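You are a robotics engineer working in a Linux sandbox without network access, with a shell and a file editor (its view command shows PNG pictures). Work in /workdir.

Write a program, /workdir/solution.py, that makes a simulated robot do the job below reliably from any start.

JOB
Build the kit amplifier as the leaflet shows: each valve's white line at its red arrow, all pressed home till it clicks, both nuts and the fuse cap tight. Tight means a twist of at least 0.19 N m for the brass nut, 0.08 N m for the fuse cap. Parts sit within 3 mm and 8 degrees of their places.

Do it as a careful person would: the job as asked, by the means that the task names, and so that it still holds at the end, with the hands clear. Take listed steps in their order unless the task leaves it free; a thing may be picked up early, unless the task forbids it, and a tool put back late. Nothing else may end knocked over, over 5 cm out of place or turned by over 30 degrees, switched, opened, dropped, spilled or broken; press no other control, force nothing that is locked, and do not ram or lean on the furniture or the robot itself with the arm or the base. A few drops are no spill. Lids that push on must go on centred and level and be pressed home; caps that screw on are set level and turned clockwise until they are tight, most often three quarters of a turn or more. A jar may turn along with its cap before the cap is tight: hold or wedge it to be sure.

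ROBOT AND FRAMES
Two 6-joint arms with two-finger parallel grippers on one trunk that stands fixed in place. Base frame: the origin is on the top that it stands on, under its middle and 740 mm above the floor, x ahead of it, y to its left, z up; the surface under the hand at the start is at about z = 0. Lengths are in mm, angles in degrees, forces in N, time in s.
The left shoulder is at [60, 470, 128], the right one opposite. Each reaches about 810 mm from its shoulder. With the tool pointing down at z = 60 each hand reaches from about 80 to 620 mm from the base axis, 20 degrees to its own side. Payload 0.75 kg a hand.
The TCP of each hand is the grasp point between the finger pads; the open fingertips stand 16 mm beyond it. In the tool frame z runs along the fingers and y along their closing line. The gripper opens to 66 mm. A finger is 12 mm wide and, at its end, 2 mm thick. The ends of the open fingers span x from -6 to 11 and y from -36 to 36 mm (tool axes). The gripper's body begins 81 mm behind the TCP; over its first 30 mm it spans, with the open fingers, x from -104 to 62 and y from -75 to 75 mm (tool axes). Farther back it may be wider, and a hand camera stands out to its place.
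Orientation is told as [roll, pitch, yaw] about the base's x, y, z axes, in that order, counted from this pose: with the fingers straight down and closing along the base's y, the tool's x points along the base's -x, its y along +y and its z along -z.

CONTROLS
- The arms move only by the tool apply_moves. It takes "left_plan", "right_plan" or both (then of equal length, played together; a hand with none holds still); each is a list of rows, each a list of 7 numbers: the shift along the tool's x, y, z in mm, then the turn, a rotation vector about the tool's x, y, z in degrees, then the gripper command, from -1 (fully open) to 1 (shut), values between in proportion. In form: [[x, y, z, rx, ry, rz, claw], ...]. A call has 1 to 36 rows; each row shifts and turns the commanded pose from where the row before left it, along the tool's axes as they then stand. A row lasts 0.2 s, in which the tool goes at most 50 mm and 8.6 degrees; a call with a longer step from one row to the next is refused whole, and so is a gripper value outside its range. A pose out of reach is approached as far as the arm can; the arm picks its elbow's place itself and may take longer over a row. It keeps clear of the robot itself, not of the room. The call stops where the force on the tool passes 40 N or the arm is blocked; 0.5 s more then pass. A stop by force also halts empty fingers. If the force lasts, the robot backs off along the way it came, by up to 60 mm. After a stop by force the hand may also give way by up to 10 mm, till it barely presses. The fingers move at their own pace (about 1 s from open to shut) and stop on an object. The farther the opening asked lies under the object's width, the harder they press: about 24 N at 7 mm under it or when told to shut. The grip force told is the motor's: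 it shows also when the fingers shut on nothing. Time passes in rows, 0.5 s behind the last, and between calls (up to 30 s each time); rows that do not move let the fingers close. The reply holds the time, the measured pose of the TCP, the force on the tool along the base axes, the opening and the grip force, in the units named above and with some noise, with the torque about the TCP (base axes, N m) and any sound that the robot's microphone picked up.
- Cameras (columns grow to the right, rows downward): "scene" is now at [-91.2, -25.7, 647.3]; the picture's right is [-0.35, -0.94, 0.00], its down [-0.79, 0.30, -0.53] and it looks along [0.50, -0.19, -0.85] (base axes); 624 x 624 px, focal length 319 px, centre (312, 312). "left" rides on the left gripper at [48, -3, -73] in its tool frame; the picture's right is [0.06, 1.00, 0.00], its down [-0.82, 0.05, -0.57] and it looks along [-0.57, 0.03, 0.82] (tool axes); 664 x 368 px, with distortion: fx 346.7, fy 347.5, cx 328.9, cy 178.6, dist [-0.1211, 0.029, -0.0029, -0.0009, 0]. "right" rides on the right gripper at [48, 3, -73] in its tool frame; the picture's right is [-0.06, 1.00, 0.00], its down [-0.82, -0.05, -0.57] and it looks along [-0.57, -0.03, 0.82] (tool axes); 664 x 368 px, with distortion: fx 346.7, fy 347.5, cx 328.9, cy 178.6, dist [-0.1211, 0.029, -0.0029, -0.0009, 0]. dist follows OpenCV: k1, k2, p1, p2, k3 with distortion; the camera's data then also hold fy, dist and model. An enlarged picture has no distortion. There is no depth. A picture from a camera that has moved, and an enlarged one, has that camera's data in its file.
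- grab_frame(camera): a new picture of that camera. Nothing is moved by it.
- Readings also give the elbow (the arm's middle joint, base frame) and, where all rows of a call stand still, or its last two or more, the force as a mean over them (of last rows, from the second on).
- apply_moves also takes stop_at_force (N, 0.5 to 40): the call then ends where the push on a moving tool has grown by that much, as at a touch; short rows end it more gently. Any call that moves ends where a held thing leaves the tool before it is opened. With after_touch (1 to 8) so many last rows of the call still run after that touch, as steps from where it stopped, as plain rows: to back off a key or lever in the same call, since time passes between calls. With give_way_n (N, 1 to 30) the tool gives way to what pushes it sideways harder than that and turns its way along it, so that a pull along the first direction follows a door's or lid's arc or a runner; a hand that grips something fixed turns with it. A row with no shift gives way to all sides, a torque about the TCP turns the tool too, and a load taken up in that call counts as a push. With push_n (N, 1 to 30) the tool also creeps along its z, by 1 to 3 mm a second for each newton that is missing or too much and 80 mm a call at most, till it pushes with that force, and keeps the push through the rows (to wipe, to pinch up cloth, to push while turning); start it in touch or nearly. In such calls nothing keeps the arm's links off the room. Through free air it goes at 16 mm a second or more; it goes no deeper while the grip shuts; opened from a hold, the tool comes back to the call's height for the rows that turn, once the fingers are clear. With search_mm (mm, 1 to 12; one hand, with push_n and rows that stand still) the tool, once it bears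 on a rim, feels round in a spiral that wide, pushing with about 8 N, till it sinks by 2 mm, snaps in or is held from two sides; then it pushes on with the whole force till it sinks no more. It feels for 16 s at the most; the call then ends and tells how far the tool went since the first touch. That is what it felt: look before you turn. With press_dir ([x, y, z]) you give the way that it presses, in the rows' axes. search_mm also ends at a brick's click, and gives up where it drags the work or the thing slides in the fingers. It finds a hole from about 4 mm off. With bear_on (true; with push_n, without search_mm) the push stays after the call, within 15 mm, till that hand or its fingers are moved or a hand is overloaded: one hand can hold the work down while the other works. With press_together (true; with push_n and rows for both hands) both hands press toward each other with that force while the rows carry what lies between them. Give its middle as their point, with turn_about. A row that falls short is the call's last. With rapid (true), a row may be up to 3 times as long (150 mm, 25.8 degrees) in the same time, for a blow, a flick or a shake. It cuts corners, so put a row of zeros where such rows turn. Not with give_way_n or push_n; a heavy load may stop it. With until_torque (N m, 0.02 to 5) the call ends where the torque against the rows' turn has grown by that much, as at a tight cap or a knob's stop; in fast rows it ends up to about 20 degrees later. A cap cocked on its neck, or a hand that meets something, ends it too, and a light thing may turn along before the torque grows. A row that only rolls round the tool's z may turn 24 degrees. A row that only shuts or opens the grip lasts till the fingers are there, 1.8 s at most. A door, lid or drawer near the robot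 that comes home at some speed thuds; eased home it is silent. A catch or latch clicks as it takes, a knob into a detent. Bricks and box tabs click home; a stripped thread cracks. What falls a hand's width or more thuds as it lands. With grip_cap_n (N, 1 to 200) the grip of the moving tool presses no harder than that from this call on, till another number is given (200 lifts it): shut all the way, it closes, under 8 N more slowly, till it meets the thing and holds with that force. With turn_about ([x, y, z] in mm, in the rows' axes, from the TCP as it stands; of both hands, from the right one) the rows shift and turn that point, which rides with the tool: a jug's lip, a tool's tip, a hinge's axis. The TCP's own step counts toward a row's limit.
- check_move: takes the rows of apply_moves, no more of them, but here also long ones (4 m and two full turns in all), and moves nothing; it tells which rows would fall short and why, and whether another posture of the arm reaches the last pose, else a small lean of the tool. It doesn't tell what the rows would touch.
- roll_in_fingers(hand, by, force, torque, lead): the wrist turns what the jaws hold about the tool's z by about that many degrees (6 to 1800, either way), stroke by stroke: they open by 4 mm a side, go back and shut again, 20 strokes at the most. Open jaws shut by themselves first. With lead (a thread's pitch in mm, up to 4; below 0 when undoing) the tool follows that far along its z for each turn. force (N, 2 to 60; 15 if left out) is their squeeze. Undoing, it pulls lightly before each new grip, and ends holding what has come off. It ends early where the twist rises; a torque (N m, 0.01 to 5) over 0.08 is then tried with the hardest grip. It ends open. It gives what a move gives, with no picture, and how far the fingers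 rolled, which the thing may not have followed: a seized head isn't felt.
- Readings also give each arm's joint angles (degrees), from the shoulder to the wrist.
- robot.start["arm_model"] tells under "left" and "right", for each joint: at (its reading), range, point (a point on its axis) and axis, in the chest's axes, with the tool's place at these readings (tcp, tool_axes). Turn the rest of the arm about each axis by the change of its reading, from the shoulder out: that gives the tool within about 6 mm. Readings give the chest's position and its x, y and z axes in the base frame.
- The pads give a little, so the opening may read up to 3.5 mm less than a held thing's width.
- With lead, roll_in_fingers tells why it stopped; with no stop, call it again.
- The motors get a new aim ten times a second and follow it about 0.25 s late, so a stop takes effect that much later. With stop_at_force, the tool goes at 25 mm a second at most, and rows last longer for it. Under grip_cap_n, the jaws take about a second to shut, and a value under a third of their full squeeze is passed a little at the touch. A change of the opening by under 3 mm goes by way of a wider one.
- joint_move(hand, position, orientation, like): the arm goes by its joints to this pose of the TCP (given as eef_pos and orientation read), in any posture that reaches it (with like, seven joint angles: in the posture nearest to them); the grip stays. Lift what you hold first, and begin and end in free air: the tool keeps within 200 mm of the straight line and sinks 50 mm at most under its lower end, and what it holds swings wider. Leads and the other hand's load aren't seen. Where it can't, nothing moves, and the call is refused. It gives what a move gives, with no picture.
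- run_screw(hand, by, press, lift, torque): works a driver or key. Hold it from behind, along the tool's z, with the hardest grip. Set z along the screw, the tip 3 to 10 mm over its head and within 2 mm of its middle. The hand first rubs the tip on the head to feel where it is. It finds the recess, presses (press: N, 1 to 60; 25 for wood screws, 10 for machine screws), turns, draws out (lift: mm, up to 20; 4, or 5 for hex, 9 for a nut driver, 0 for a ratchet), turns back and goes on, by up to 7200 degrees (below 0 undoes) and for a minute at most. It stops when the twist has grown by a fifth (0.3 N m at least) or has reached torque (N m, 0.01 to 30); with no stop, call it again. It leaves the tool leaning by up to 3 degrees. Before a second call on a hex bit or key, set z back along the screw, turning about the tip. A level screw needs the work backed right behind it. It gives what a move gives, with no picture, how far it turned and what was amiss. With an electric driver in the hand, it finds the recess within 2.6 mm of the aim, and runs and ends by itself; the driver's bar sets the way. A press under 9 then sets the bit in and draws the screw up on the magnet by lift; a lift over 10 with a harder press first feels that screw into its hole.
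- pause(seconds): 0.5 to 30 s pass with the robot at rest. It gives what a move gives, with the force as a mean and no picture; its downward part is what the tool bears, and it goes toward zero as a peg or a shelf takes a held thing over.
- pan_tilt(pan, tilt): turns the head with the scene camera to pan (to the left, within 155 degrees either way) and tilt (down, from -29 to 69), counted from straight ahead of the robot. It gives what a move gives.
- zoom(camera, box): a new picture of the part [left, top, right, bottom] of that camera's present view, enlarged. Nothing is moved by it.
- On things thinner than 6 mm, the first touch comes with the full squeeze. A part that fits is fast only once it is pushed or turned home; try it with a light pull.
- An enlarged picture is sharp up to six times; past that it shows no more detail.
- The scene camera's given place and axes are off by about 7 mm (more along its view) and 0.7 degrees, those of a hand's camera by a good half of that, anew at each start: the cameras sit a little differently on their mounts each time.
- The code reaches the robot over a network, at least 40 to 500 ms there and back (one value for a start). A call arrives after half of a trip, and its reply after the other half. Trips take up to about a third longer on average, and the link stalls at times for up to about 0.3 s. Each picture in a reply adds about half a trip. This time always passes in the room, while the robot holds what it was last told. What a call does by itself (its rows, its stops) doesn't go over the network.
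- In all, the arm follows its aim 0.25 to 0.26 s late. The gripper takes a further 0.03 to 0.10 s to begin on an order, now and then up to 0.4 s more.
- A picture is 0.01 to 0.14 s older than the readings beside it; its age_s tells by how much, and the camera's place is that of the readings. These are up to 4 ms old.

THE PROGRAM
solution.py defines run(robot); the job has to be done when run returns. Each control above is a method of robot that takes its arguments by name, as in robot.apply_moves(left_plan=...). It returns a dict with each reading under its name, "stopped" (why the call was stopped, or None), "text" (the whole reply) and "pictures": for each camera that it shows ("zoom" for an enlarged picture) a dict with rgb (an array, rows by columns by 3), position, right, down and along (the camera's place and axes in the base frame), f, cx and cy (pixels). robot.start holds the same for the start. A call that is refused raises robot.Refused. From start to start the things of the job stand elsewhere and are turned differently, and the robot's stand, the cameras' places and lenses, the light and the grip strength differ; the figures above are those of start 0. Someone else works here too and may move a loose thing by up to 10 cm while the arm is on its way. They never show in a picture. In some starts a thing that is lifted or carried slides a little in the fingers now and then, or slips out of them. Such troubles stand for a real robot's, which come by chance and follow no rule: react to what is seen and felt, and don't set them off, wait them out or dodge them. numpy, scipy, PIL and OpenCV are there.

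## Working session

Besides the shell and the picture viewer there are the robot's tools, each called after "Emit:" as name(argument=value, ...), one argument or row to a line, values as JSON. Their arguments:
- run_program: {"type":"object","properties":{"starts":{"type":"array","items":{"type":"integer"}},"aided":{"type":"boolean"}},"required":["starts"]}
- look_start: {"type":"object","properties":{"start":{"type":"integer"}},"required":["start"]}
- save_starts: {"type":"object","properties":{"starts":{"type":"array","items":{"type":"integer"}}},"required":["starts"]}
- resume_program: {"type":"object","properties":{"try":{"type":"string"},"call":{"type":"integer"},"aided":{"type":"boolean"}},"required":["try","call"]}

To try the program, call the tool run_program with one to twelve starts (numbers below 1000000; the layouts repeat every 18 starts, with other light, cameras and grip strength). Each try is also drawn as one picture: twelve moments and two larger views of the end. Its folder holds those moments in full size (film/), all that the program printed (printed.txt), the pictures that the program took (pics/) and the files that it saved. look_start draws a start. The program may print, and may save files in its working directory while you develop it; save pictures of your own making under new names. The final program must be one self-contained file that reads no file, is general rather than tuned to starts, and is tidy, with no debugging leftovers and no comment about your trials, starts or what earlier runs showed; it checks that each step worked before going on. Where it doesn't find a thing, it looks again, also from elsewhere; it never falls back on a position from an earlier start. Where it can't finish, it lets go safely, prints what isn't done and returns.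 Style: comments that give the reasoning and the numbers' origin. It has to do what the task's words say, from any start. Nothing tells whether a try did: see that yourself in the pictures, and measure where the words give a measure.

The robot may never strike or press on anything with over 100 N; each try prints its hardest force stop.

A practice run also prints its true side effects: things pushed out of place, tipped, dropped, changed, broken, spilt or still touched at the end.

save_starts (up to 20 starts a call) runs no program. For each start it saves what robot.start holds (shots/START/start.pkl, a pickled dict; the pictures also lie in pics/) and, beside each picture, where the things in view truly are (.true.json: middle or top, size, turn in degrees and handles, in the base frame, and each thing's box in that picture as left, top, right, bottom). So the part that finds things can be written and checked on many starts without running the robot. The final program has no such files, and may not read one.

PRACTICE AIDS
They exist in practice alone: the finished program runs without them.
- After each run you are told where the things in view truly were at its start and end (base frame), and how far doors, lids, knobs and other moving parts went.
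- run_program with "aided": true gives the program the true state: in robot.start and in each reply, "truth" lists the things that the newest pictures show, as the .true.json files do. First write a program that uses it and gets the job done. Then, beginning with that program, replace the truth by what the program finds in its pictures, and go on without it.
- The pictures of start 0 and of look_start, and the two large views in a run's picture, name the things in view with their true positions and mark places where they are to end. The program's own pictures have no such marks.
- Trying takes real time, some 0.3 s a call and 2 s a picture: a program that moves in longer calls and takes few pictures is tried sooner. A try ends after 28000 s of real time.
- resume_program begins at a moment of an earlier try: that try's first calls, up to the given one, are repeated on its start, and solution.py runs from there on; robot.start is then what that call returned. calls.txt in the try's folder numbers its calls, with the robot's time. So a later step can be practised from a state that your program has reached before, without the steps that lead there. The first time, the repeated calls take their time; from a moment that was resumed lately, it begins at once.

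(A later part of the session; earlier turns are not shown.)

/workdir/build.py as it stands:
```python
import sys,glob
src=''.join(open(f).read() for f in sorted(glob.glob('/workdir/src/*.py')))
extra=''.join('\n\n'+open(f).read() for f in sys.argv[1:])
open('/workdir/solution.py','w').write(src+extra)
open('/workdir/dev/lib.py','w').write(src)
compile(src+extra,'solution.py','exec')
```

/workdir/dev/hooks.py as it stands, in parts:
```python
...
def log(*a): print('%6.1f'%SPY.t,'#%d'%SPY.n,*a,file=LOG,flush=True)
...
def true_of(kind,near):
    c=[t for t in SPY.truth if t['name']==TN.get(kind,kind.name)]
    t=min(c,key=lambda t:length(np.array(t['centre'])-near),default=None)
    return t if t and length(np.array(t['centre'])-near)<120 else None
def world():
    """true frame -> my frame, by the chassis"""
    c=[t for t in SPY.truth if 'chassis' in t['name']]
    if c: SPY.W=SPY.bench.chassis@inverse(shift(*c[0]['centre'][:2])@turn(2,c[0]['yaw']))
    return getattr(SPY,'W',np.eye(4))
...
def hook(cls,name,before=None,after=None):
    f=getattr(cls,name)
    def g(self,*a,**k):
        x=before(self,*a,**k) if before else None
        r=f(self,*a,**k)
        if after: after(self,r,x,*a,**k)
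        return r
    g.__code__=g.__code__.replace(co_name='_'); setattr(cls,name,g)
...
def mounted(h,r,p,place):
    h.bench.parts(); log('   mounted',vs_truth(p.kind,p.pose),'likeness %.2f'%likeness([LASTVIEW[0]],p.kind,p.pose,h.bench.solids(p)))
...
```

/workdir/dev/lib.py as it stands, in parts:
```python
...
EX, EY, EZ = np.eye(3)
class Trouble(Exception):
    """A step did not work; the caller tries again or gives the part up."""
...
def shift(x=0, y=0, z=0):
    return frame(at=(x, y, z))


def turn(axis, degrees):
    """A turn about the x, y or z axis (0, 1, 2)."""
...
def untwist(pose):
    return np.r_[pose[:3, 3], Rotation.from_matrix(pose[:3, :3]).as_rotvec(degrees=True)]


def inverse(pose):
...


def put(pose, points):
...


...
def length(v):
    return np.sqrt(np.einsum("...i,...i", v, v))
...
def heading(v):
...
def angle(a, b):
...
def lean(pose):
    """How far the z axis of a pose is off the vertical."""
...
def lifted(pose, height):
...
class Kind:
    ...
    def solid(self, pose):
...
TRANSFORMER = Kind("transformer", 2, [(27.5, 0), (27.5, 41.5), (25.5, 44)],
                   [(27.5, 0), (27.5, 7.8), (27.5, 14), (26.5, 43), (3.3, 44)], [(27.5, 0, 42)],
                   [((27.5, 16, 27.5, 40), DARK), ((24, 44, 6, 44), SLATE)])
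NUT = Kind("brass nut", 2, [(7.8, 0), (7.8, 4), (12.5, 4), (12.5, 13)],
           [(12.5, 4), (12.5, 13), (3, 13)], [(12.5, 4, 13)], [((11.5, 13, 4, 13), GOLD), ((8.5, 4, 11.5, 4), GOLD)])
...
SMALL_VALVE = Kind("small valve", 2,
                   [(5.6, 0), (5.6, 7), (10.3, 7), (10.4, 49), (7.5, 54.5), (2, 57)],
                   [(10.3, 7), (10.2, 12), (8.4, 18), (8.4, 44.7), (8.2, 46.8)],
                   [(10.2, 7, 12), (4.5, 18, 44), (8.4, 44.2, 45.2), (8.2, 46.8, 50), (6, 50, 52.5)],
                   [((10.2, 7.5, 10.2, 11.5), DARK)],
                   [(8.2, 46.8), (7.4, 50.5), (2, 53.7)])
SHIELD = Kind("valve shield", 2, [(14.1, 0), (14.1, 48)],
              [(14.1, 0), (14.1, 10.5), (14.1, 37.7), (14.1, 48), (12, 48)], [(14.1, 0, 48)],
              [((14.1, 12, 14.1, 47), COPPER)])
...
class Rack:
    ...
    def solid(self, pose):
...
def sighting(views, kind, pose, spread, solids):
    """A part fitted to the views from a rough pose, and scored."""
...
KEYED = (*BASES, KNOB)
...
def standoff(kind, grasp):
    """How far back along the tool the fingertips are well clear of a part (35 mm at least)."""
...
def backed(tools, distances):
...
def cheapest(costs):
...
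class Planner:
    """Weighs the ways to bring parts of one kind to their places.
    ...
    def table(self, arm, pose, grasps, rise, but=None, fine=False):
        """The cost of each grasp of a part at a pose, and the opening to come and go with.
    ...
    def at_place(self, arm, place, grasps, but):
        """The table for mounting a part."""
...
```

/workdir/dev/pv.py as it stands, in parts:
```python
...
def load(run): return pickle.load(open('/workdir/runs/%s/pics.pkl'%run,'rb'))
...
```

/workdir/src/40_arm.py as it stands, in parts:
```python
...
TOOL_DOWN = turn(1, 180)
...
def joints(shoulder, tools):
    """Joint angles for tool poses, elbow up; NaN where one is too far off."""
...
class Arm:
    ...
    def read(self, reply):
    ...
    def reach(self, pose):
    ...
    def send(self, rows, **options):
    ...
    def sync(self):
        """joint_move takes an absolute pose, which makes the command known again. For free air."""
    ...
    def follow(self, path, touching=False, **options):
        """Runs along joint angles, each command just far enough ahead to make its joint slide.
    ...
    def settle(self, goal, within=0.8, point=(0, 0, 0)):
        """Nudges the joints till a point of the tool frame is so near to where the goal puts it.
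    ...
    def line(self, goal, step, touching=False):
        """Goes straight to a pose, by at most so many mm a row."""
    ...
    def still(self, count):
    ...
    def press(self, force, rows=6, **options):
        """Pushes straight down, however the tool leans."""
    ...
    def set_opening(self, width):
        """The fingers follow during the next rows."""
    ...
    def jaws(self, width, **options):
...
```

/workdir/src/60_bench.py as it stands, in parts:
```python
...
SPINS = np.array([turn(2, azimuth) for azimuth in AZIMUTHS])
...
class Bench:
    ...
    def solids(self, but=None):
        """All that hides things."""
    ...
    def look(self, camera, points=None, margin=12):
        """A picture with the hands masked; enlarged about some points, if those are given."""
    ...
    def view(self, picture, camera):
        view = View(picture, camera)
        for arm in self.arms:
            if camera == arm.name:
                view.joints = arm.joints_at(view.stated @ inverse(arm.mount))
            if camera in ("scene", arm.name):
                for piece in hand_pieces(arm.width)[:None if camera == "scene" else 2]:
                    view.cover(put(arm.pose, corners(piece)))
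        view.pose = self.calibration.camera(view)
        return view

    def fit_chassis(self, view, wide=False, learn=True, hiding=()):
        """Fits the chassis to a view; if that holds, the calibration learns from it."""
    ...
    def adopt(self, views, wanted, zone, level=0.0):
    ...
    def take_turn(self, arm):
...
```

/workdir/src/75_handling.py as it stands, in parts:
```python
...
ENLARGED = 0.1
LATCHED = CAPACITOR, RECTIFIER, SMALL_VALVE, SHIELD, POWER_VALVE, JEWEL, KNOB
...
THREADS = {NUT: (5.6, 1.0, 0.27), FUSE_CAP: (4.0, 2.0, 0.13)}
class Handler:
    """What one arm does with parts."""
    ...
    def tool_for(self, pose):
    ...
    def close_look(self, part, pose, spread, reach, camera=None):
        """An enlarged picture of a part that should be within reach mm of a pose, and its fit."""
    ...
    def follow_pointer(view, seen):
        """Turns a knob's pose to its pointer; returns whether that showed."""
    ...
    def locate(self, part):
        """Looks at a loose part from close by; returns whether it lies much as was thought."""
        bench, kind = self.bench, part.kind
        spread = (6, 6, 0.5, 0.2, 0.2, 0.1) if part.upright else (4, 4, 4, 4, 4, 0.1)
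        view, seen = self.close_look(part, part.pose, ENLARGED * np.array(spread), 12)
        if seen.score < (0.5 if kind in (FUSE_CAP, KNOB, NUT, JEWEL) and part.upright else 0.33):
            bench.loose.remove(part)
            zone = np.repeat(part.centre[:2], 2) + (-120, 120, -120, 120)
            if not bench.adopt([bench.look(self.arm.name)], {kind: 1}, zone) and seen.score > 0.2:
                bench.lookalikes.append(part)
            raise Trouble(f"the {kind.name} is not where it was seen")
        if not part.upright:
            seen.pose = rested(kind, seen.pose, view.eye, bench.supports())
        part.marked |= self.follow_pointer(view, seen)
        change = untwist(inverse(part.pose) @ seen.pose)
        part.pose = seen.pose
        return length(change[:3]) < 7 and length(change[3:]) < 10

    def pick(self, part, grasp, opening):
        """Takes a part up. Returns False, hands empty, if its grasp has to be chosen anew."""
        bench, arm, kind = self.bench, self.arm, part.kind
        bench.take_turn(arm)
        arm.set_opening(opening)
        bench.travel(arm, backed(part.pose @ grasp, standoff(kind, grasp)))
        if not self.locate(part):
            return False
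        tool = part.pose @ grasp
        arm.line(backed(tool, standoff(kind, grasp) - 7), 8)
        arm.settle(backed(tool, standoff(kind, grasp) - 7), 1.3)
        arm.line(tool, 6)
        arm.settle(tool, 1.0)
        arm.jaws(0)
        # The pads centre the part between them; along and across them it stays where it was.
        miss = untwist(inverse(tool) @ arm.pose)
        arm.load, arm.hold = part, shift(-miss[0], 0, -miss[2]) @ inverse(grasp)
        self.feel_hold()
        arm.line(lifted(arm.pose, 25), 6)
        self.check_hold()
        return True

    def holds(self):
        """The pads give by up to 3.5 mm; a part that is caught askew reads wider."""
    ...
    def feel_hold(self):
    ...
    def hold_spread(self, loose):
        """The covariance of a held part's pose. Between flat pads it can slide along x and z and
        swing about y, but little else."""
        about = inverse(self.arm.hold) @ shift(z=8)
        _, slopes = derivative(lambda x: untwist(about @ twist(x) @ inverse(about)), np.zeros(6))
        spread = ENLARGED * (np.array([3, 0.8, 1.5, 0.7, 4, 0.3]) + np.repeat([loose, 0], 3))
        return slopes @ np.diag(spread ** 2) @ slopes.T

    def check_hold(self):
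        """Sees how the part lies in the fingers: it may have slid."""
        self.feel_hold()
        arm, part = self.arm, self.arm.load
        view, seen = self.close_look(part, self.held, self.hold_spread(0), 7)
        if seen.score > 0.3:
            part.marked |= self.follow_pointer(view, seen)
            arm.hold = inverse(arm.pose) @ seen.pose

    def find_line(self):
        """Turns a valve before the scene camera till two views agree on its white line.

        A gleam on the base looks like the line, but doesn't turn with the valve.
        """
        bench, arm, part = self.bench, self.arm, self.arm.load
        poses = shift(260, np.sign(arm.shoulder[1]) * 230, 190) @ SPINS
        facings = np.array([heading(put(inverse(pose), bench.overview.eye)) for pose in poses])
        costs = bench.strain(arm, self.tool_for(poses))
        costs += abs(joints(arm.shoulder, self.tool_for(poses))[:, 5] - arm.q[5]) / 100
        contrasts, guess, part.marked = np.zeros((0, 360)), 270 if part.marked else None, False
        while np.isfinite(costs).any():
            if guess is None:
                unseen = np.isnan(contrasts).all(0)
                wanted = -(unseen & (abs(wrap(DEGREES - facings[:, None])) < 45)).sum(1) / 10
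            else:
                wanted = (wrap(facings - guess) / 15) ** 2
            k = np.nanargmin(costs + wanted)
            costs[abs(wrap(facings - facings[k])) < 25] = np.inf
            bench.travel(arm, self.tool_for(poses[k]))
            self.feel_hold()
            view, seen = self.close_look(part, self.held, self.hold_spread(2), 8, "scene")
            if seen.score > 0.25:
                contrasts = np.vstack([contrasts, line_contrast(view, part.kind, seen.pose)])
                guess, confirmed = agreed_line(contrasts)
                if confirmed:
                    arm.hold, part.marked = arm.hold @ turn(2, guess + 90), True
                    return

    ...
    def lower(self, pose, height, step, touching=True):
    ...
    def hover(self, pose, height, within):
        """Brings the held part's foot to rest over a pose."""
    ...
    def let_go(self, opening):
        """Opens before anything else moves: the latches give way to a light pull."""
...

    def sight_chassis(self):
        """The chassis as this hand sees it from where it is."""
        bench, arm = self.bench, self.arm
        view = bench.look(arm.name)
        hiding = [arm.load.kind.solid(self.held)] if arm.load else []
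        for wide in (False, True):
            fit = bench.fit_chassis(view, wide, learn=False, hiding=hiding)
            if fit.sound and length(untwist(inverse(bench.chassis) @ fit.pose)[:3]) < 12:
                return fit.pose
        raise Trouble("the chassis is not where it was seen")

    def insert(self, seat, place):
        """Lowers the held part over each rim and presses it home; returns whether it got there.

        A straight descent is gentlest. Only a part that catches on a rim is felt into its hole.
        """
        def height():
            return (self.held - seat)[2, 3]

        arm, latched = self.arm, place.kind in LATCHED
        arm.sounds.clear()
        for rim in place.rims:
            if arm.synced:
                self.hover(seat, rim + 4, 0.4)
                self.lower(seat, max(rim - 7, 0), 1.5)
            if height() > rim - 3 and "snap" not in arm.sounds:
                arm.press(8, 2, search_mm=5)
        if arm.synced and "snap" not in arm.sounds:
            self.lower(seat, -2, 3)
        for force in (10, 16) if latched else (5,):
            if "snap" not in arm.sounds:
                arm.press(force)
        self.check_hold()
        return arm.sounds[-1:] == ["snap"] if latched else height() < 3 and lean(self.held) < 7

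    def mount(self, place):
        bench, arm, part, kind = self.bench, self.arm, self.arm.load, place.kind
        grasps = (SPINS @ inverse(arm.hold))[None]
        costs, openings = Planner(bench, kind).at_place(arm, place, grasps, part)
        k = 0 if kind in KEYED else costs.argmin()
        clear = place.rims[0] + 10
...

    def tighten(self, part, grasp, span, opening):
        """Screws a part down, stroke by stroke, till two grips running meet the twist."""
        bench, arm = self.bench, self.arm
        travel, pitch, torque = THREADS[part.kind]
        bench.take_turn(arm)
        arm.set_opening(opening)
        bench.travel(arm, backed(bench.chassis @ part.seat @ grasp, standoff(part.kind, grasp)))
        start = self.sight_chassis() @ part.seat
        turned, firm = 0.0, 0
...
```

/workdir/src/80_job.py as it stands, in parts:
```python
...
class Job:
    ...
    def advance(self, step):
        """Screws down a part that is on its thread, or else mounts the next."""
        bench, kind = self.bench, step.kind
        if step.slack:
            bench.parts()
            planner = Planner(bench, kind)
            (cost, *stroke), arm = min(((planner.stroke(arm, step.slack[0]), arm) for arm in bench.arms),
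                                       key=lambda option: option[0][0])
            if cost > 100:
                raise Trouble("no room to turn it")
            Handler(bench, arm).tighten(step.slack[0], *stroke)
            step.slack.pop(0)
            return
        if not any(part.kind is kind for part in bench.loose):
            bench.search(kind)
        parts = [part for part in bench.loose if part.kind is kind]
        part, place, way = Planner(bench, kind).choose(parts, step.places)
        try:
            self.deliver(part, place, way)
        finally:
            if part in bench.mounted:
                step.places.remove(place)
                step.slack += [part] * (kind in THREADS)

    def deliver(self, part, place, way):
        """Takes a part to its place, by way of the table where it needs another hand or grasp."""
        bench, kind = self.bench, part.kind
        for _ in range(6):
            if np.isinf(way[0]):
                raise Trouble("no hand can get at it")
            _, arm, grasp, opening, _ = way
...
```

View /workdir/tmp/v.png

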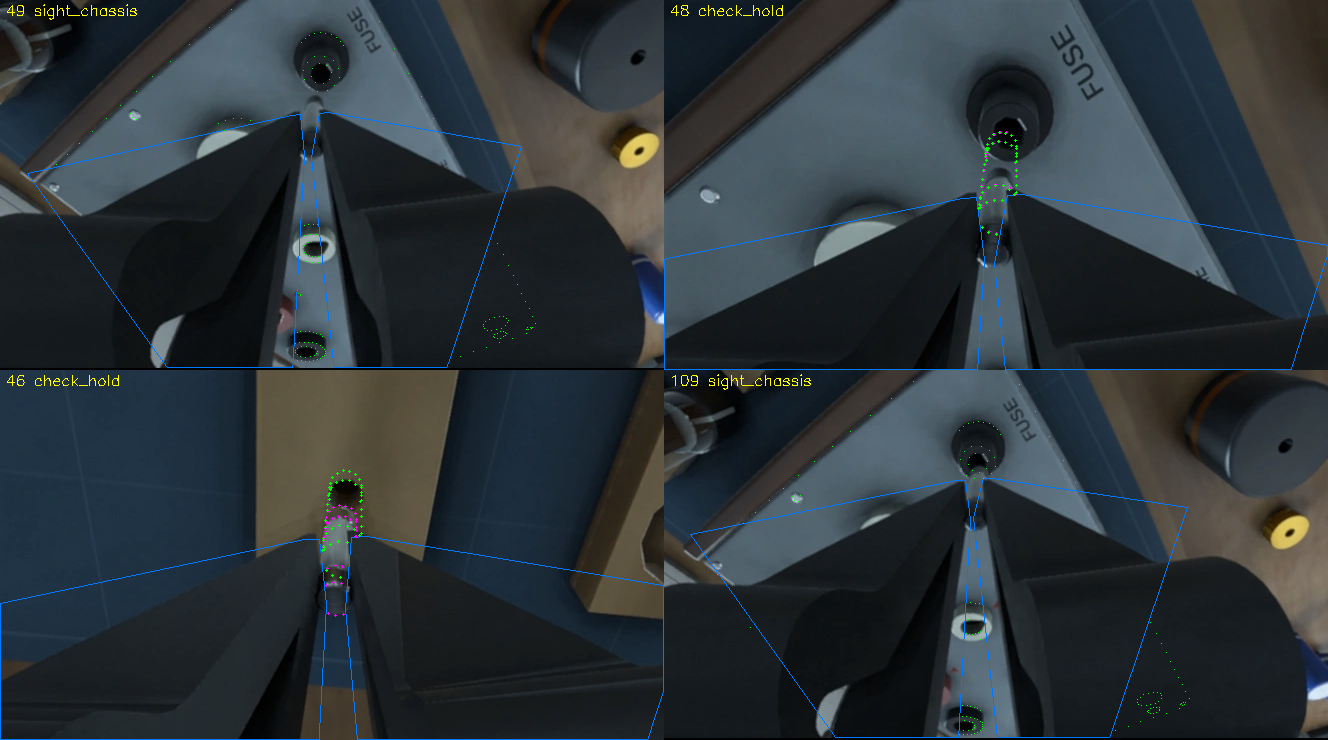

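```bash
cd /workdir
python3 - <<'E'
def sub(p,a,b,n=1):
    s=open(p).read(); assert s.count(a)>=1,(p,a); open(p,'w').write(s.replace(a,b))
def between(p,a,b,new):
    s=open(p).read(); i=s.index(a); j=s.index(b,i) if b else len(s); open(p,'w').write(s[:i]+new+s[j:])
sub('src/60_bench.py','[:None if camera == "scene" else 2]','[:None if camera == "scene" else 4]')
sub('dev/pv.py',"else 2]","else 4]")
H='src/75_handling.py'
sub(H,'''        arm.line(lifted(arm.pose, 25), 6)
        self.check_hold()
        return True''','''        arm.line(lifted(arm.pose, 25), 6)
        self.feel_hold()
        if not part.upright:
            self.check_hold()
        return True''')
between(H,'    def check_hold','    def find_line','''    def check_hold(self):
        """Sees how the part lies in the fingers. It may have slid, most likely up or down; but
        the farther off a fit lies, the better it has to be, as things behind can look alike."""
        self.feel_hold()
        arm, part, spread = self.arm, self.arm.load, self.hold_spread(0)
        view, seen = self.close_look(part, self.held, spread, 7)
        fits = [sighting([view], part.kind, lifted(self.held, z), spread, self.bench.solids(part))
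                for z in (0, -8, -4, 4, 8)]
        centre = put(self.held, part.kind.middle)
        seen = max([seen] + fits,
                   key=lambda fit: fit.score - length((fit.centre - centre) * (0.025, 0.025, 0.013)))
        if seen.score > 0.35:
            part.marked |= self.follow_pointer(view, seen)
            arm.hold = inverse(arm.pose) @ seen.pose

''')
sub(H,'np.array([3, 0.8, 1.5, 0.7, 4, 0.3])','np.array([2, 0.8, 2, 0.7, 4, 0.3])')
sub(H,'''            if not bench.adopt([bench.look(self.arm.name)], {kind: 1}, zone) and seen.score > 0.2:
''','''            if not bench.adopt([bench.look(self.arm.name)], {kind: 1}, zone):
''')
between(H,'    def sight_chassis','    def tighten','''    def sight_chassis(self):
        """The chassis as this hand sees it from where it is. The fingers and the parts hide much
        of it, so a poorer fit will do as long as it agrees with what is known."""
        bench, arm = self.bench, self.arm
        view = bench.look(arm.name)
        hiding = [arm.load.kind.solid(self.held)] if arm.load else []
        for wide in (False, True):
            fit = bench.fit_chassis(view, wide, learn=False, hiding=hiding)
            off = length(untwist(inverse(bench.chassis) @ fit.pose)[:3])
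            if fit.sound and off < 12 or fit.support > 0.28 and fit.hits > 14 and off < 3:
                return fit.pose
        raise Trouble("the chassis is not where it was seen")

    def insert(self, seat, place):
        """Lowers the held part over each rim and presses it home; returns whether it got there.

        A straight descent is gentlest. Only a part that catches on a rim is felt into its hole.
        """
        def height():
            return (self.held - seat)[2, 3]

        arm, latched = self.arm, place.kind in LATCHED
        arm.sounds.clear()
        for rim in place.rims:
            if arm.synced:
                self.hover(seat, rim + 4, 0.4 if rim == place.rims[0] else 0.8)
                self.lower(seat, max(rim - 7, 0.5), 1.5)
            if height() > rim - 3 and "snap" not in arm.sounds:
                arm.press(8, 2, search_mm=5)
        if place.kind is SHIELD and "pop" in arm.sounds and height() < 6:
            # It has rocked its valve loose, which has to click again before the shield does.
            return True
        if arm.synced and "snap" not in arm.sounds:
            self.lower(seat, -2, 3)
        for force in (10, 10, 16) if latched else (5, 7, 9):
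            before = height()
            if "snap" not in arm.sounds:
                arm.press(force)
            if not latched and before - height() < 1.5 and height() < 2:
                break
        if latched:
            return "snap" in arm.sounds
        self.check_hold()
        return height() < 3 and lean(self.held) < 7

    def mount(self, place):
        """Brings the held part to its place; returns whether a latch was heard to give way."""
        bench, arm, part, kind = self.bench, self.arm, self.arm.load, place.kind
        grasps = (SPINS @ inverse(arm.hold))[None]
        costs, openings = Planner(bench, kind).at_place(arm, place, grasps, part)
        k = 0 if kind in KEYED else costs.argmin()
        clear, popped = place.rims[0] + 10, False
        bench.travel(arm, self.tool_for(lifted(bench.chassis @ place.seat @ SPINS[k], clear)))
        # A key that doesn't find its slot is tried a little to either side.
        for aside in (0, 0, 6, -6):
            self.check_hold()
            seat = self.sight_chassis() @ place.seat @ SPINS[k] @ turn(2, aside)
            if self.insert(seat, place):
                break
            self.lower(seat, clear, 5)
            arm.sync()
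        else:
            raise Trouble(f"the {kind.name} does not go home")
        self.let_go(max(openings[0, k], arm.width + 6))
        self.confirm(part, place)

    def confirm(self, part, place):
        """Counts a part that was let go as mounted if it is seen to stand at its place."""
        bench = self.bench
        part.pose = bench.chassis @ place.seat
        bench.fit_chassis(bench.look(self.arm.name), hiding=[part.solid])
        _, seen = self.close_look(part, bench.chassis @ place.seat, ENLARGED * np.array([1.5, 1.5, 1.5, 4, 4, 0.1]), 4)
        part.seat = place.seat
        bench.loose.remove(part)
        bench.mounted.append(part)

    def press_home(self, part):
        """Presses on a mounted part with the fingertips: on a shield's rim, else on its middle.
        Returns what was heard."""
        bench, arm, kind = self.bench, self.arm, part.kind
        grasps = SPINS @ np.array([shift(z=kind.height) @ turn(1, tilt) @ TOOL_DOWN @ shift(z=-16)
                                   for tilt in (0, 12, -12, 25, -25)])[:, None]
        costs = Planner(bench, kind).table(arm, bench.chassis @ part.seat, grasps, 16, part, fine=True)[0]
        costs = costs + abs(joints(arm.shoulder, bench.chassis @ part.seat @ grasps)[..., 5] - arm.q[5]) / 200
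        if not np.isfinite(costs).any():
            raise Trouble(f"no room to press the {kind.name}")
        tool = part.seat @ grasps[cheapest(np.nan_to_num(costs, nan=np.inf))]
        bench.travel(arm, lifted(bench.chassis @ tool, 18))
        tool = self.sight_chassis() @ tool
        arm.set_opening(24.5 if kind is SHIELD else 1)
        arm.line(lifted(tool, 14), 2)
        arm.settle(lifted(tool, 14), 0.6)
        arm.sounds.clear()
        arm.line(lifted(tool, -1), 2.5, touching=True)
        arm.press(10)
        arm.line(lifted(tool, 18), 5)
        return list(arm.sounds)

''')
J='src/80_job.py'
sub(J,'''        finally:
            if part in bench.mounted:
                step.places.remove(place)
                step.slack += [part] * (kind in THREADS)
''','''        finally:
            if part in bench.mounted:
                step.places.remove(place)
                step.slack += [part] * (kind in THREADS)
        if kind is SHIELD:
            valve = min((other for other in bench.mounted if other.kind is SMALL_VALVE),
                        key=lambda other: length((other.seat - part.seat)[:2, 3]))
            arm = min(bench.arms, key=lambda arm: length(arm.pose[:3, 3] - put(bench.chassis, part.seat[:3, 3])))
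            for each in (valve, part, valve):
                Handler(bench, arm).press_home(each)
''')
E
cat > dev/e5.py <<'E'
def _tighten(self, part, grasp, span, opening):
    bench, arm = self.bench, self.arm
    travel, pitch, torque = THREADS[part.kind]
    nut=part.kind is NUT
    span=min(span//45*45,270) if span>=45 else span
    if span==270: grasp=turn(2,-10)@grasp
    log('TIGHTEN',part.kind.name,arm.name,'span',span,'open',opening,'tilt %.0f'%angle(grasp[:3,2],-EZ))
    bench.take_turn(arm); arm.set_opening(opening)
    bench.travel(arm, backed(bench.chassis @ part.seat @ grasp, standoff(part.kind, grasp)))
    start = self.sight_chassis() @ part.seat
    turned=0
    def tell(tag,pic=False):
        r=arm.reply; M=np.array(r[arm.name+'_moment'])@arm.pose[:3,2]
        x=''
        if pic:
            bench.look(arm.name); t=true_of(part.kind,put(inverse(world()),start[:3,3])); x=t and (t['yaw'],t['foot_top_z'],t.get('tilt'))
        log('   ',tag,'q7 %.1f'%arm.q[5],'M %.2f'%M,'w',arm.width,'g',r[arm.name+'_gripper_force'],'off',(inverse(start)@arm.pose@inverse(grasp))[:3,3],x)
    def grip(pose):
        arm.line(pose@grasp,8); arm.settle(pose@grasp,0.7); arm.jaws(0)
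    def back(pose,gone,to=0):
        arm.jaws(opening); arm.sync()
        arm.follow(np.array([arm.reach(pose @ turn(2, -d) @ grasp) for d in np.linspace(gone, to, int(abs(gone-to) / 20) + 2)]))
    for _ in range(30):
        pose = lifted(start, -min(pitch * turned / 360, travel))
        grip(pose); tell('grip')
        fast=nut and turned+span<=1900
        degrees=np.arange(0,span+1,15) if fast else np.arange(0,min(span,90)+1,3)
        path = np.array([arm.reach(lifted(pose, -1 - pitch * d / 360) @ turn(2, -d) @ grasp) for d in degrees])
        stopped = arm.follow(path, touching=True, until_torque=0.12 if nut else 0.06)["stopped"]
        gone = degrees[abs(path - arm.q).sum(1).argmin()]
        turned += gone
        tell('stroke gone %d total %d'%(gone,turned),not fast)
        if stopped:
            for k in range(14):
                arm.send([[0,0,0,0,0,1.0,1.0]]*2+arm.still(1)); tell('  step %d'%k,k%3==0)
                if abs(np.array(arm.reply[arm.name+'_moment'])@arm.pose[:3,2])>(0.45 if nut else 0.3): break
            else:
                gone=int(np.round(heading((inverse(pose)@arm.pose@inverse(grasp))[:,0])*-1%360)); back(pose,gone); continue
            tell('end',True)
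            gone=-heading((inverse(pose)@arm.pose@inverse(grasp))[:,0])%360
            to=gone%45 if nut else 0
            back(pose,gone,to); tell('released',True)
            p2=pose@turn(2,-to); grip(p2); tell('regrip',True)
            path = np.array([arm.reach(p2 @ turn(2, -d) @ grasp) for d in np.arange(0,31,1.5)])
            arm.follow(path, touching=True, until_torque=0.22 if nut else 0.1); tell('second',True)
            arm.jaws(opening); tell('open',True)
            break
        back(pose,gone)
    arm.line(backed(arm.pose, standoff(part.kind, grasp)), 9)
    part.seat = lifted(part.seat, -travel)
Handler.tighten=_tighten
hook(Handler,'press_home',before=lambda h,p:log('PRESS HOME',p.kind.name),after=lambda h,r,x,p:log('   pressed',r))
ONLY={9:[0,1],10:[7,8,9,10],13:[4,5,9,10],14:[7,8,9,10]}
_steps2=steps
def steps():
    s=_steps2()
    for st in s:
        if st.kind in(TRANSFORMER,NUT): st.places=st.places[1:]
    return s
E
python3 build.py dev/hooks.py dev/e5.py
```

```text
(no output)
```

Emit:
run_program(
  starts=[9,10,13,14],
  aided=true,
)

```text
start 9: the program ran to its end; ended at 639 s after 259 calls; force stops 0; side effects: none; picture: runs/017_start9/film.png
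truly, at the start (base frame, mm): amplifier chassis middle [310.0, -70.0, 54.0], turned -90.0 degrees; output transformer middle [37.0, 200.0, 22.0], turned -52.0 degrees; output transformer middle [170.0, -100.0, 22.0], turned -1.0 degrees; fuse middle [310.0, -421.0, 20.0], turned -90.0 degrees; brass nut middle [81.0, -3.0, 7.0], turned -164.0 degrees; brass nut middle [374.0, 163.0, 7.0], turned 66.0 degrees; plug-in capacitor middle [460.0, 50.0, 29.0], turned -106.0 degrees; plug-in capacitor middle [457.0, -164.0, 29.0], turned -48.0 degrees; rectifier valve middle [528.0, -367.0, 51.0], turned 145.0 degrees; small valve middle [310.0, -289.0, 37.0], turned -110.0 degrees; small valve middle [310.0, -355.0, 37.0], turned -60.0 degrees; valve shield middle [455.0, -286.0, 24.0], turned 53.0 degrees; valve shield middle [422.0, -504.0, 24.0], turned 82.0 degrees; power valve middle [357.0, -277.0, 48.0], turned 129.0 degrees; power valve middle [473.0, -471.0, 48.0], turned -9.0 degrees; fuse cap middle [197.0, -424.0, 15.0], turned 117.0 degrees
truly, at the end (base frame, mm): amplifier chassis middle [306.0, -72.0, 54.0], turned -92.0 degrees; output transformer middle [37.0, 200.0, 22.0], turned -52.0 degrees; output transformer middle [362.0, -186.0, 72.0], turned -44.0 degrees; fuse middle [310.0, -421.0, 20.0], turned -90.0 degrees; brass nut middle [361.0, -187.0, 106.0], turned 157.0 degrees; brass nut middle [366.0, -182.0, 119.0], turned -22.0 degrees; plug-in capacitor middle [460.0, 50.0, 29.0], turned -106.0 degrees; plug-in capacitor middle [457.0, -164.0, 29.0], turned -48.0 degrees; rectifier valve middle [528.0, -367.0, 51.0], turned 145.0 degrees; small valve middle [310.0, -289.0, 37.0], turned -110.0 degrees; small valve middle [310.0, -355.0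, 37.0], turned -60.0 degrees; valve shield middle [455.0, -286.0, 24.0], turned 53.0 degrees; valve shield middle [422.0, -504.0, 24.0], turned 82.0 degrees; power valve middle [357.0, -277.0, 48.0], turned 129.0 degrees; power valve middle [473.0, -471.0, 48.0], turned -9.0 degrees; fuse cap middle [197.0, -424.0, 15.0], turned 117.0 degrees
brass nut: the fingers do not hold the brass nut
brass nut: the brass nut does not go home
brass nut: the brass nut is not where it was seen
brass nut: the brass nut is not where it was seen
brass nut: the brass nut is not where it was seen
brass nut: the brass nut is not where it was seen
brass nut: the brass nut is not where it was seen
Stopping: the brass nut is not where it was seen
Not done: brass nut
real 996 cpu 165 sim 639 calls 259

start 10: the program ran to its end; ended at 275 s after 205 calls; force stops 0; side effects: none; picture: runs/017_start10/film.png
truly, at the start (base frame, mm): amplifier chassis middle [285.0, -74.0, 54.0], turned -99.0 degrees; output transformer middle [370.0, 245.0, 22.0], turned 110.0 degrees; output transformer middle [298.0, 392.0, 22.0], turned 79.0 degrees; brass nut middle [113.0, 119.0, 7.0], turned -152.0 degrees; brass nut middle [4.0, 167.0, 7.0], turned 58.0 degrees; plug-in capacitor middle [203.0, 267.0, 29.0], turned -124.0 degrees; plug-in capacitor middle [509.0, 138.0, 29.0], turned 14.0 degrees; rectifier valve middle [345.0, -355.0, 57.0], turned -75.0 degrees; small valve middle [260.0, -289.0, 37.0], turned -110.0 degrees; small valve middle [105.0, -238.0, 29.0], turned -79.0 degrees; valve shield middle [89.0, -360.0, 24.0], turned -140.0 degrees; valve shield middle [298.0, -480.0, 24.0], turned -113.0 degrees; power valve middle [410.0, -309.0, 48.0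], turned -6.0 degrees; power valve middle [457.0, -437.0, 48.0], turned 33.0 degrees; fuse cap middle [178.0, -389.0, 15.0], turned 78.0 degrees; pointer knob middle [395.0, 162.0, 10.0], turned 22.0 degrees
truly, at the end (base frame, mm): amplifier chassis middle [285.0, -74.0, 54.0], turned -99.0 degrees; output transformer middle [370.0, 245.0, 22.0], turned 110.0 degrees; output transformer middle [298.0, 392.0, 22.0], turned 79.0 degrees; fuse middle [200.0, -177.0, 70.0], turned 52.0 degrees; brass nut middle [113.0, 119.0, 7.0], turned -152.0 degrees; brass nut middle [4.0, 167.0, 7.0], turned 58.0 degrees; plug-in capacitor middle [203.0, 267.0, 29.0], turned -124.0 degrees; plug-in capacitor middle [509.0, 138.0, 29.0], turned 14.0 degrees; rectifier valve middle [345.0, -355.0, 57.0], turned -75.0 degrees; small valve middle [260.0, -289.0, 37.0], turned -110.0 degrees; small valve middle [105.0, -238.0, 29.0], turned -79.0 degrees; valve shield middle [89.0, -360.0, 24.0], turned -140.0 degrees; valve shield middle [298.0, -480.0, 24.0], turned -113.0 degrees; power valve middle [410.0, -309.0, 48.0], turned -6.0 degrees; power valve middle [457.0, -437.0, 48.0], turned 33.0 degrees; fuse cap middle [178.0, -389.0, 15.0], turned 78.0 degrees
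fuse cap: the fingers do not hold the fuse cap
fuse cap: stopped in row 10 (right hand): the arm was blocked (arm near the robot's body); the commanded pose is now the measured one
fuse cap: the fingers do not hold the fuse cap
fuse cap: stopped in row 10 (right hand): the arm was blocked (arm near the robot's body); the commanded pose is now the measured one
fuse cap: the fingers do not hold the fuse cap
fuse cap: stopped in row 10 (right hand): the arm was blocked (arm near the robot's body); the commanded pose is now the measured one
fuse cap: the fingers do not hold the fuse cap
Stopping: the fingers do not hold the fuse cap
Not done: fuse cap
Not done: lamp lens
Not done: pointer knob
real 422 cpu 59 sim 275 calls 205

start 13: the program ran to its end; ended at 512 s after 262 calls; force stops 0; side effects: none; picture: runs/017_start13/film.png
truly, at the start (base frame, mm): amplifier chassis middle [297.0, -33.0, 54.0], turned -87.0 degrees; output transformer middle [445.0, 49.0, 22.0], turned -88.0 degrees; output transformer middle [263.0, 360.0, 22.0], turned 131.0 degrees; fuse middle [310.0, -371.0, 20.0], turned -90.0 degrees; brass nut middle [217.0, 183.0, 7.0], turned 82.0 degrees; brass nut middle [21.0, 191.0, 7.0], turned 67.0 degrees; plug-in capacitor middle [99.0, 13.0, 29.0], turned 29.0 degrees; plug-in capacitor middle [392.0, 246.0, 29.0], turned 142.0 degrees; rectifier valve middle [475.0, -280.0, 51.0], turned 38.0 degrees; small valve middle [310.0, -239.0, 37.0], turned -110.0 degrees; small valve middle [235.0, -317.0, 29.0], turned 117.0 degrees; valve shield middle [84.0, -205.0, 24.0], turned 20.0 degrees; valve shield middle [148.0, -119.0, 24.0], turned -60.0 degrees; power valve middle [457.0, -192.0, 48.0], turned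 -70.0 degrees; power valve middle [536.0, -384.0, 48.0], turned 126.0 degrees; fuse cap middle [256.0, -397.0, 15.0], turned -94.0 degrees
truly, at the end (base frame, mm): amplifier chassis middle [297.0, -33.0, 54.0], turned -87.0 degrees; output transformer middle [445.0, 49.0, 22.0], turned -88.0 degrees; output transformer middle [263.0, 360.0, 22.0], turned 131.0 degrees; fuse middle [310.0, -371.0, 20.0], turned -90.0 degrees; brass nut middle [217.0, 183.0, 7.0], turned 82.0 degrees; brass nut middle [21.0, 191.0, 7.0], turned 67.0 degrees; plug-in capacitor middle [99.0, 13.0, 29.0], turned 29.0 degrees; plug-in capacitor middle [392.0, 246.0, 29.0], turned 142.0 degrees; rectifier valve middle [475.0, -280.0, 51.0], turned 38.0 degrees; small valve middle [291.0, -68.0, 80.0], turned -87.0 degrees; small valve middle [287.0, 2.0, 80.0], turned -88.0 degrees; valve shield middle [291.0, -68.0, 74.0], turned -67.0 degrees; valve shield middle [287.0, 2.0, 74.0], turned 152.0 degrees; power valve middle [457.0, -192.0, 48.0], turned -70.0 degrees; power valve middle [536.0, -384.0, 48.0], turned 126.0 degrees; fuse cap middle [256.0, -397.0, 15.0], turned -94.0 degrees
real 700 cpu 47 sim 511 calls 262

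start 14: the program ran to its end; ended at 366 s after 268 calls; force stops 0; side effects: none; picture: runs/017_start14/film.png
truly, at the start (base frame, mm): amplifier chassis middle [310.0, -70.0, 54.0], turned -90.0 degrees; output transformer middle [123.0, -109.0, 22.0], turned 43.0 degrees; output transformer middle [414.0, 222.0, 22.0], turned -45.0 degrees; brass nut middle [109.0, -19.0, 7.0], turned 168.0 degrees; brass nut middle [186.0, 162.0, 7.0], turned -63.0 degrees; plug-in capacitor middle [120.0, 116.0, 29.0], turned -69.0 degrees; plug-in capacitor middle [92.0, 175.0, 29.0], turned -84.0 degrees; rectifier valve middle [546.0, -289.0, 51.0], turned 102.0 degrees; small valve middle [310.0, -289.0, 37.0], turned -110.0 degrees; small valve middle [310.0, -355.0, 37.0], turned -60.0 degrees; valve shield middle [230.0, -522.0, 24.0], turned -7.0 degrees; valve shield middle [168.0, -329.0, 24.0], turned -151.0 degrees; power valve middle [359.0, -272.0, 48.0], turned -117.0 degrees; power valve middle [466.0, -480.0, 48.0], turned 115.0 degrees; fuse cap middle [173.0, -413.0, 15.0], turned 48.0 degrees; pointer knob middle [212.0, 231.0, 10.0], turned -84.0 degrees
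truly, at the end (base frame, mm): amplifier chassis middle [310.0, -70.0, 54.0], turned -90.0 degrees; output transformer middle [123.0, -109.0, 22.0], turned 43.0 degrees; output transformer middle [414.0, 222.0, 22.0], turned -45.0 degrees; fuse middle [242.0, -185.0, 70.0], turned 50.0 degrees; brass nut middle [109.0, -19.0, 7.0], turned 168.0 degrees; brass nut middle [186.0, 162.0, 7.0], turned -63.0 degrees; plug-in capacitor middle [120.0, 116.0, 29.0], turned -69.0 degrees; plug-in capacitor middle [92.0, 175.0, 29.0], turned -84.0 degrees; rectifier valve middle [546.0, -289.0, 51.0], turned 102.0 degrees; small valve middle [310.0, -289.0, 37.0], turned -110.0 degrees; small valve middle [310.0, -355.0, 37.0], turned -60.0 degrees; valve shield middle [230.0, -522.0, 24.0], turned -7.0 degrees; valve shield middle [168.0, -329.0, 24.0], turned -151.0 degrees; power valve middle [359.0, -272.0, 48.0], turned -117.0 degrees; power valve middle [466.0, -480.0, 48.0], turned 115.0 degrees; fuse cap middle [173.0, -413.0, 15.0], turned 48.0 degrees
fuse cap: the fingers do not hold the fuse cap
fuse cap: the fingers do not hold the fuse cap
fuse cap: the fingers do not hold the fuse cap
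fuse cap: the fingers do not hold the fuse cap
fuse cap: the fingers do not hold the fuse cap
fuse cap: the fingers do not hold the fuse cap
fuse cap: the fingers do not hold the fuse cap
Stopping: the fingers do not hold the fuse cap
Not done: fuse cap
Not done: lamp lens
Not done: pointer knob
real 524 cpu 72 sim 366 calls 266
```

```bash
cd /workdir; tail -n +14 runs/017_start9/log.txt | grep -v "chassis \(left\|right\|scene\) sup 0.[5-9]" | cut -c1-185 | head -62
```

```text
  62.8 #39    missing [] racks 3 leaflets 2 fallen [] min score 0.63
  62.8 #39 PICK transformer right at [ 167.7 -101.9   22. ] lean 0 tilt 0 open 66.0 score 0.80
  95.2 #41    look locate 0.68 moved(tool) [-0.  -0.4 -0. ] turn 0.0 w 65.9 true-mine [-0.2  0.6 -0. ] yaw -1 tilt 0 z [0.0, 44.0]
 109.8 #49 MOUNT transformer [113.  58.]
 113.7 #51    look check_hold 0.75 moved(tool) [ 1.   0.1 -0.6] turn 0.3 w 55.9 true-mine [ 0.1  0.9 -0.7] yaw -1 tilt 1 z [113.0, 158.0]
 116.6 #53      hover(1) [-0.2 -0.2 62.1  0.  -0.1 -0.1] F [0.9, 0.2, -4.9] [0.0, -0.08, 0.0] w 55.9 
 119.5 #54      lower 51 [ 0.6 -0.5 52.1 -0.1 -0.1 -0.3] F [-0.3, -1.8, -6.2] [0.02, -0.11, 0.04] w 55.9 
 124.6 #55      lower -2 [ 0.5 -0.8  1.  -0.1  0.1 -0.4] F [-5.5, -5.1, -0.1] [0.23, -0.27, -0.01] w 55.9 
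 126.7 #56      press 5  [ 0.6 -0.8  0.9 -0.1  0.1 -0.4] F [-4.71, -4.73, 4.65] [0.13, -0.21, 0.04] w 55.9 unsynced
 126.7 #57    look check_hold 0.71 moved(tool) [ 0.6  0.  -0.3] turn 0.1 w 55.9 true-mine [-0.5  1.9 -1.2] yaw -1 tilt 0 z [50.0, 94.0]
 126.7 #57    inserted True [] tool lean 0
 132.4 #62    look confirm 0.69 moved(tool) [ 0.  -0.5 -0.6] turn 0.1 w 66.0 true-mine [ 0.6 -0.2 -0.6] yaw 48 tilt 0 z [50.0, 94.0]
 132.4 #62    mounted true-mine [ 1. -0. -0.] yaw 48 tilt 0 z [50.0, 94.0] likeness 0.68
 132.4 #62 PICK brass nut right at [78.2 -4.2  6.5] lean 0 tilt 12 open 43.0 score 0.79
 141.2 #64    look locate 0.69 moved(tool) [-1.2  0.7 -0.3] turn 0.0 w 42.9 true-mine [-0.6 -0.   0.5] yaw -164 tilt 0 z [0.0, 13.0]
 152.5 #70 MOUNT brass nut [113.  58.]
 158.6 #72    look check_hold 0.52 moved(tool) [ 0.4  0.3 -0.3] turn 0.6 w 24.7 true-mine [ 0.2  0.5 -0.9] yaw -164 tilt 1 z [119.0, 132.0]
 167.8 #78      hover(5) [ 1.  -0.5 12.8 -0.2 -0.1  0.3] F [1.7, 1.5, 0.5] [0.06, 0.04, 0.08] w 24.7 
 170.7 #79      lower 1 [-0.8  0.4  0.8 -0.1  0.1  0.3] F [-0.7, -2.2, -1.6] [0.1, 0.03, 0.09] w 24.5 
 172.2 #80      lower -2 [-1.5  0.   1.  -0.1  0.2 -0. ] F [-0.6, -1.7, 0.5] [0.09, -0.05, -0.01] w 24.0 
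 174.3 #81      press 5  [-1.5  0.   0.9 -0.3  0.2  0. ] F [-0.38, -0.31, 7.89] [-0.11, 0.35, -0.06] w 24.1 unsynced
 174.3 #82    look check_hold 0.54 moved(tool) [-0.7  0.  -0.5] turn 0.6 w 24.1 true-mine [-0.1  0.6 -1.4] yaw -169 tilt 0 z [100.0, 113.0]
 174.3 #82    inserted False [] tool lean 13
 177.1 #83       [apply_moves] stopped in row 5 (right hand): the held thing left the tool
 177.1 #83      lower 18  F [-0.4, -0.4, -1.0] [0.12, -0.04, 0.04] w 0.2 unsynced
 178.2 #84 RECOVER Trouble('the fingers do not hold the brass nut') ['build', 'advance', 'deliver', 'mount', 'check_hold', 'feel_hold']
 181.6 #86 SURVEY
 186.4 #97    missing ['brass nut'] racks 3 leaflets 2 fallen [] min score 0.63
 186.4 #97 PICK brass nut left at [372.3 162.2   6.5] lean 0 tilt 0 open 43.0 score 0.87
 209.8 #99    look locate 0.69 moved(tool) [ 0.7 -0.2 -0. ] turn 0.0 w 43.2 true-mine [ 1.6 -1.4  0.5] yaw 65 tilt 0 z [0.0, 13.0]
 221.0 #105 SET DOWN [135.  25.   0.]
 226.8 #107    look check_hold 0.64 moved(tool) [ 1.2  0.9 -0.3] turn 0.1 w 24.9 true-mine [-0.8 -0.5 -0. ] yaw 65 tilt 0 z [16.0, 29.0]
 231.6 #109      lower -3  F [-0.3, 1.0, 1.0] [0.07, 0.08, -0.03] w 24.9 
 235.1 #112    look <lambda> 0.63 moved(tool) [-0.7 -0.1 -0. ] turn 0.0 w 42.7 true-mine [-0.2  0.4  0.5] yaw 65 tilt 0 z [0.0, 13.0]
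 235.1 #112 PICK brass nut right at [133.7  24.6   6.5] lean 0 tilt 0 open 43.0 score 0.87
 250.1 #115    look locate 0.65 moved(tool) [ 1.5 -0.5 -0. ] turn 0.0 w 42.9 true-mine [-1.2  0.2  0.5] yaw 65 tilt 0 z [0.0, 13.0]
 264.5 #123 MOUNT brass nut [113.  58.]
 268.9 #125    look check_hold 0.64 moved(tool) [ 0.8  0.2 -0.5] turn 0.7 w 24.7 true-mine [-1.1  0.1 -0.5] yaw 64 tilt 0 z [116.0, 129.0]
 277.9 #131      hover(5) [ 0.1  0.8 14.4 -0.4 -0.1 -0.3] F [-1.0, -1.0, 0.4] [0.03, 0.03, 0.07] w 24.7 
 281.0 #132      lower 1 [-0.1  1.6 13.9  1.3  0.3 -0.2] F [-4.9, -4.4, 12.1] [-0.06, 0.15, -0.1] w 24.7 
 298.1 #133       [apply_moves] the right tool went since the first touch: [-0.9, 8.2, -0.3]
 298.1 #133      press 8 {'search_mm': 5} [-7.4  4.8 13.5  1.3 -0.6 -0.6] F [-0.73, -1.7, 10.56] [-0.06, 0.0, -0.08] w 24.7 unsynced
 300.2 #134      press 5  [-7.6  5.1 13.6  1.2 -0.5 -0.6] F [-5.11, -7.83, 8.23] [-0.05, -0.05, -0.05] w 24.7 unsynced
 302.3 #135      press 7  [-7.8  5.5 13.4  1.3 -0.4 -0.6] F [-2.83, -5.53, 9.74] [-0.29, 0.17, -0.01] w 24.7 unsynced
 304.4 #136      press 9  [-7.9  5.7 13.4  1.3 -0.4 -0.6] F [-2.3, -5.0, 11.45] [-0.27, 0.18, -0.01] w 24.7 unsynced
 304.4 #137    look check_hold 0.63 moved(tool) [-0.1  0.2 -0.4] turn 0.4 w 24.7 true-mine [-0.8  0.2 -0.6] yaw 65 tilt 1 z [113.0, 126.0]
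 304.4 #137    inserted False [] tool lean 2
 307.2 #138      lower 18  F [-0.8, 0.1, -0.7] [0.08, -0.04, -0.01] w 24.7 unsynced
 308.3 #140    look check_hold 0.65 moved(tool) [ 0.3  0.1 -0.1] turn 0.3 w 24.7 true-mine [-0.7  0.6 -0.4] yaw 65 tilt 1 z [114.0, 127.0]
 317.6 #146      hover(5) [-1.5 -0.3 13.8  0.2  0.4 -0. ] F [1.0, 2.1, 4.0] [-0.07, 0.1, 0.03] w 24.7 
 320.7 #147      lower 1 [-1.5 -0.1 13.1  0.9  0.5 -0. ] F [-0.4, 0.0, 15.1] [-0.15, 0.32, 0.01] w 24.7 
 337.8 #148       [apply_moves] the right tool went since the first touch: [-0.8, 7.5, -0.3]
 337.8 #148      press 8 {'search_mm': 5} [-8.   3.2 12.3  1.1 -0.8 -1. ] F [-0.29, -1.05, 10.38] [-0.17, -0.02, -0.03] w 24.7 unsynced
 339.9 #149      press 5  [-8.3  3.5 12.5  1.  -0.8 -1. ] F [-4.37, -8.06, 8.49] [-0.05, -0.05, 0.02] w 24.7 unsynced
 342.0 #150      press 7  [-8.6  3.8 12.6  1.  -0.7 -1. ] F [-2.46, -5.51, 9.53] [-0.26, 0.19, -0.04] w 24.7 unsynced
 344.1 #151      press 9  [-8.9  4.2 12.5  1.2 -0.6 -1. ] F [-1.79, -5.46, 11.31] [-0.27, 0.17, -0.06] w 24.7 unsynced
 344.1 #152    look check_hold 0.65 moved(tool) [-0.5 -0.1 -0.2] turn 0.7 w 24.7 true-mine [-0.4 -0.1  0.2] yaw 64 tilt 1 z [112.0, 126.0]
 344.1 #152    inserted False [] tool lean 2
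 346.9 #153      lower 18  F [0.1, -0.4, -1.2] [-0.03, 0.07, 0.07] w 24.7 unsynced
 347.9 #155    look check_hold 0.62 moved(tool) [ 0.2  0.1 -0.2] turn 0.3 w 24.7 true-mine [-1.  -0.  -0.1] yaw 64 tilt 1 z [113.0, 126.0]
 357.4 #161      hover(5) [ 1.3 -0.2 13.1 -0.1 -1.   0.3] F [-3.1, -4.6, -1.3] [0.01, -0.15, -0.04] w 24.7 
 360.3 #162      lower 1 [ 0.9  0.3 11.9  0.9 -0.2 -0.1] F [-2.1, -1.8, 13.3] [-0.29, 0.22, -0.02] w 24.7 
```

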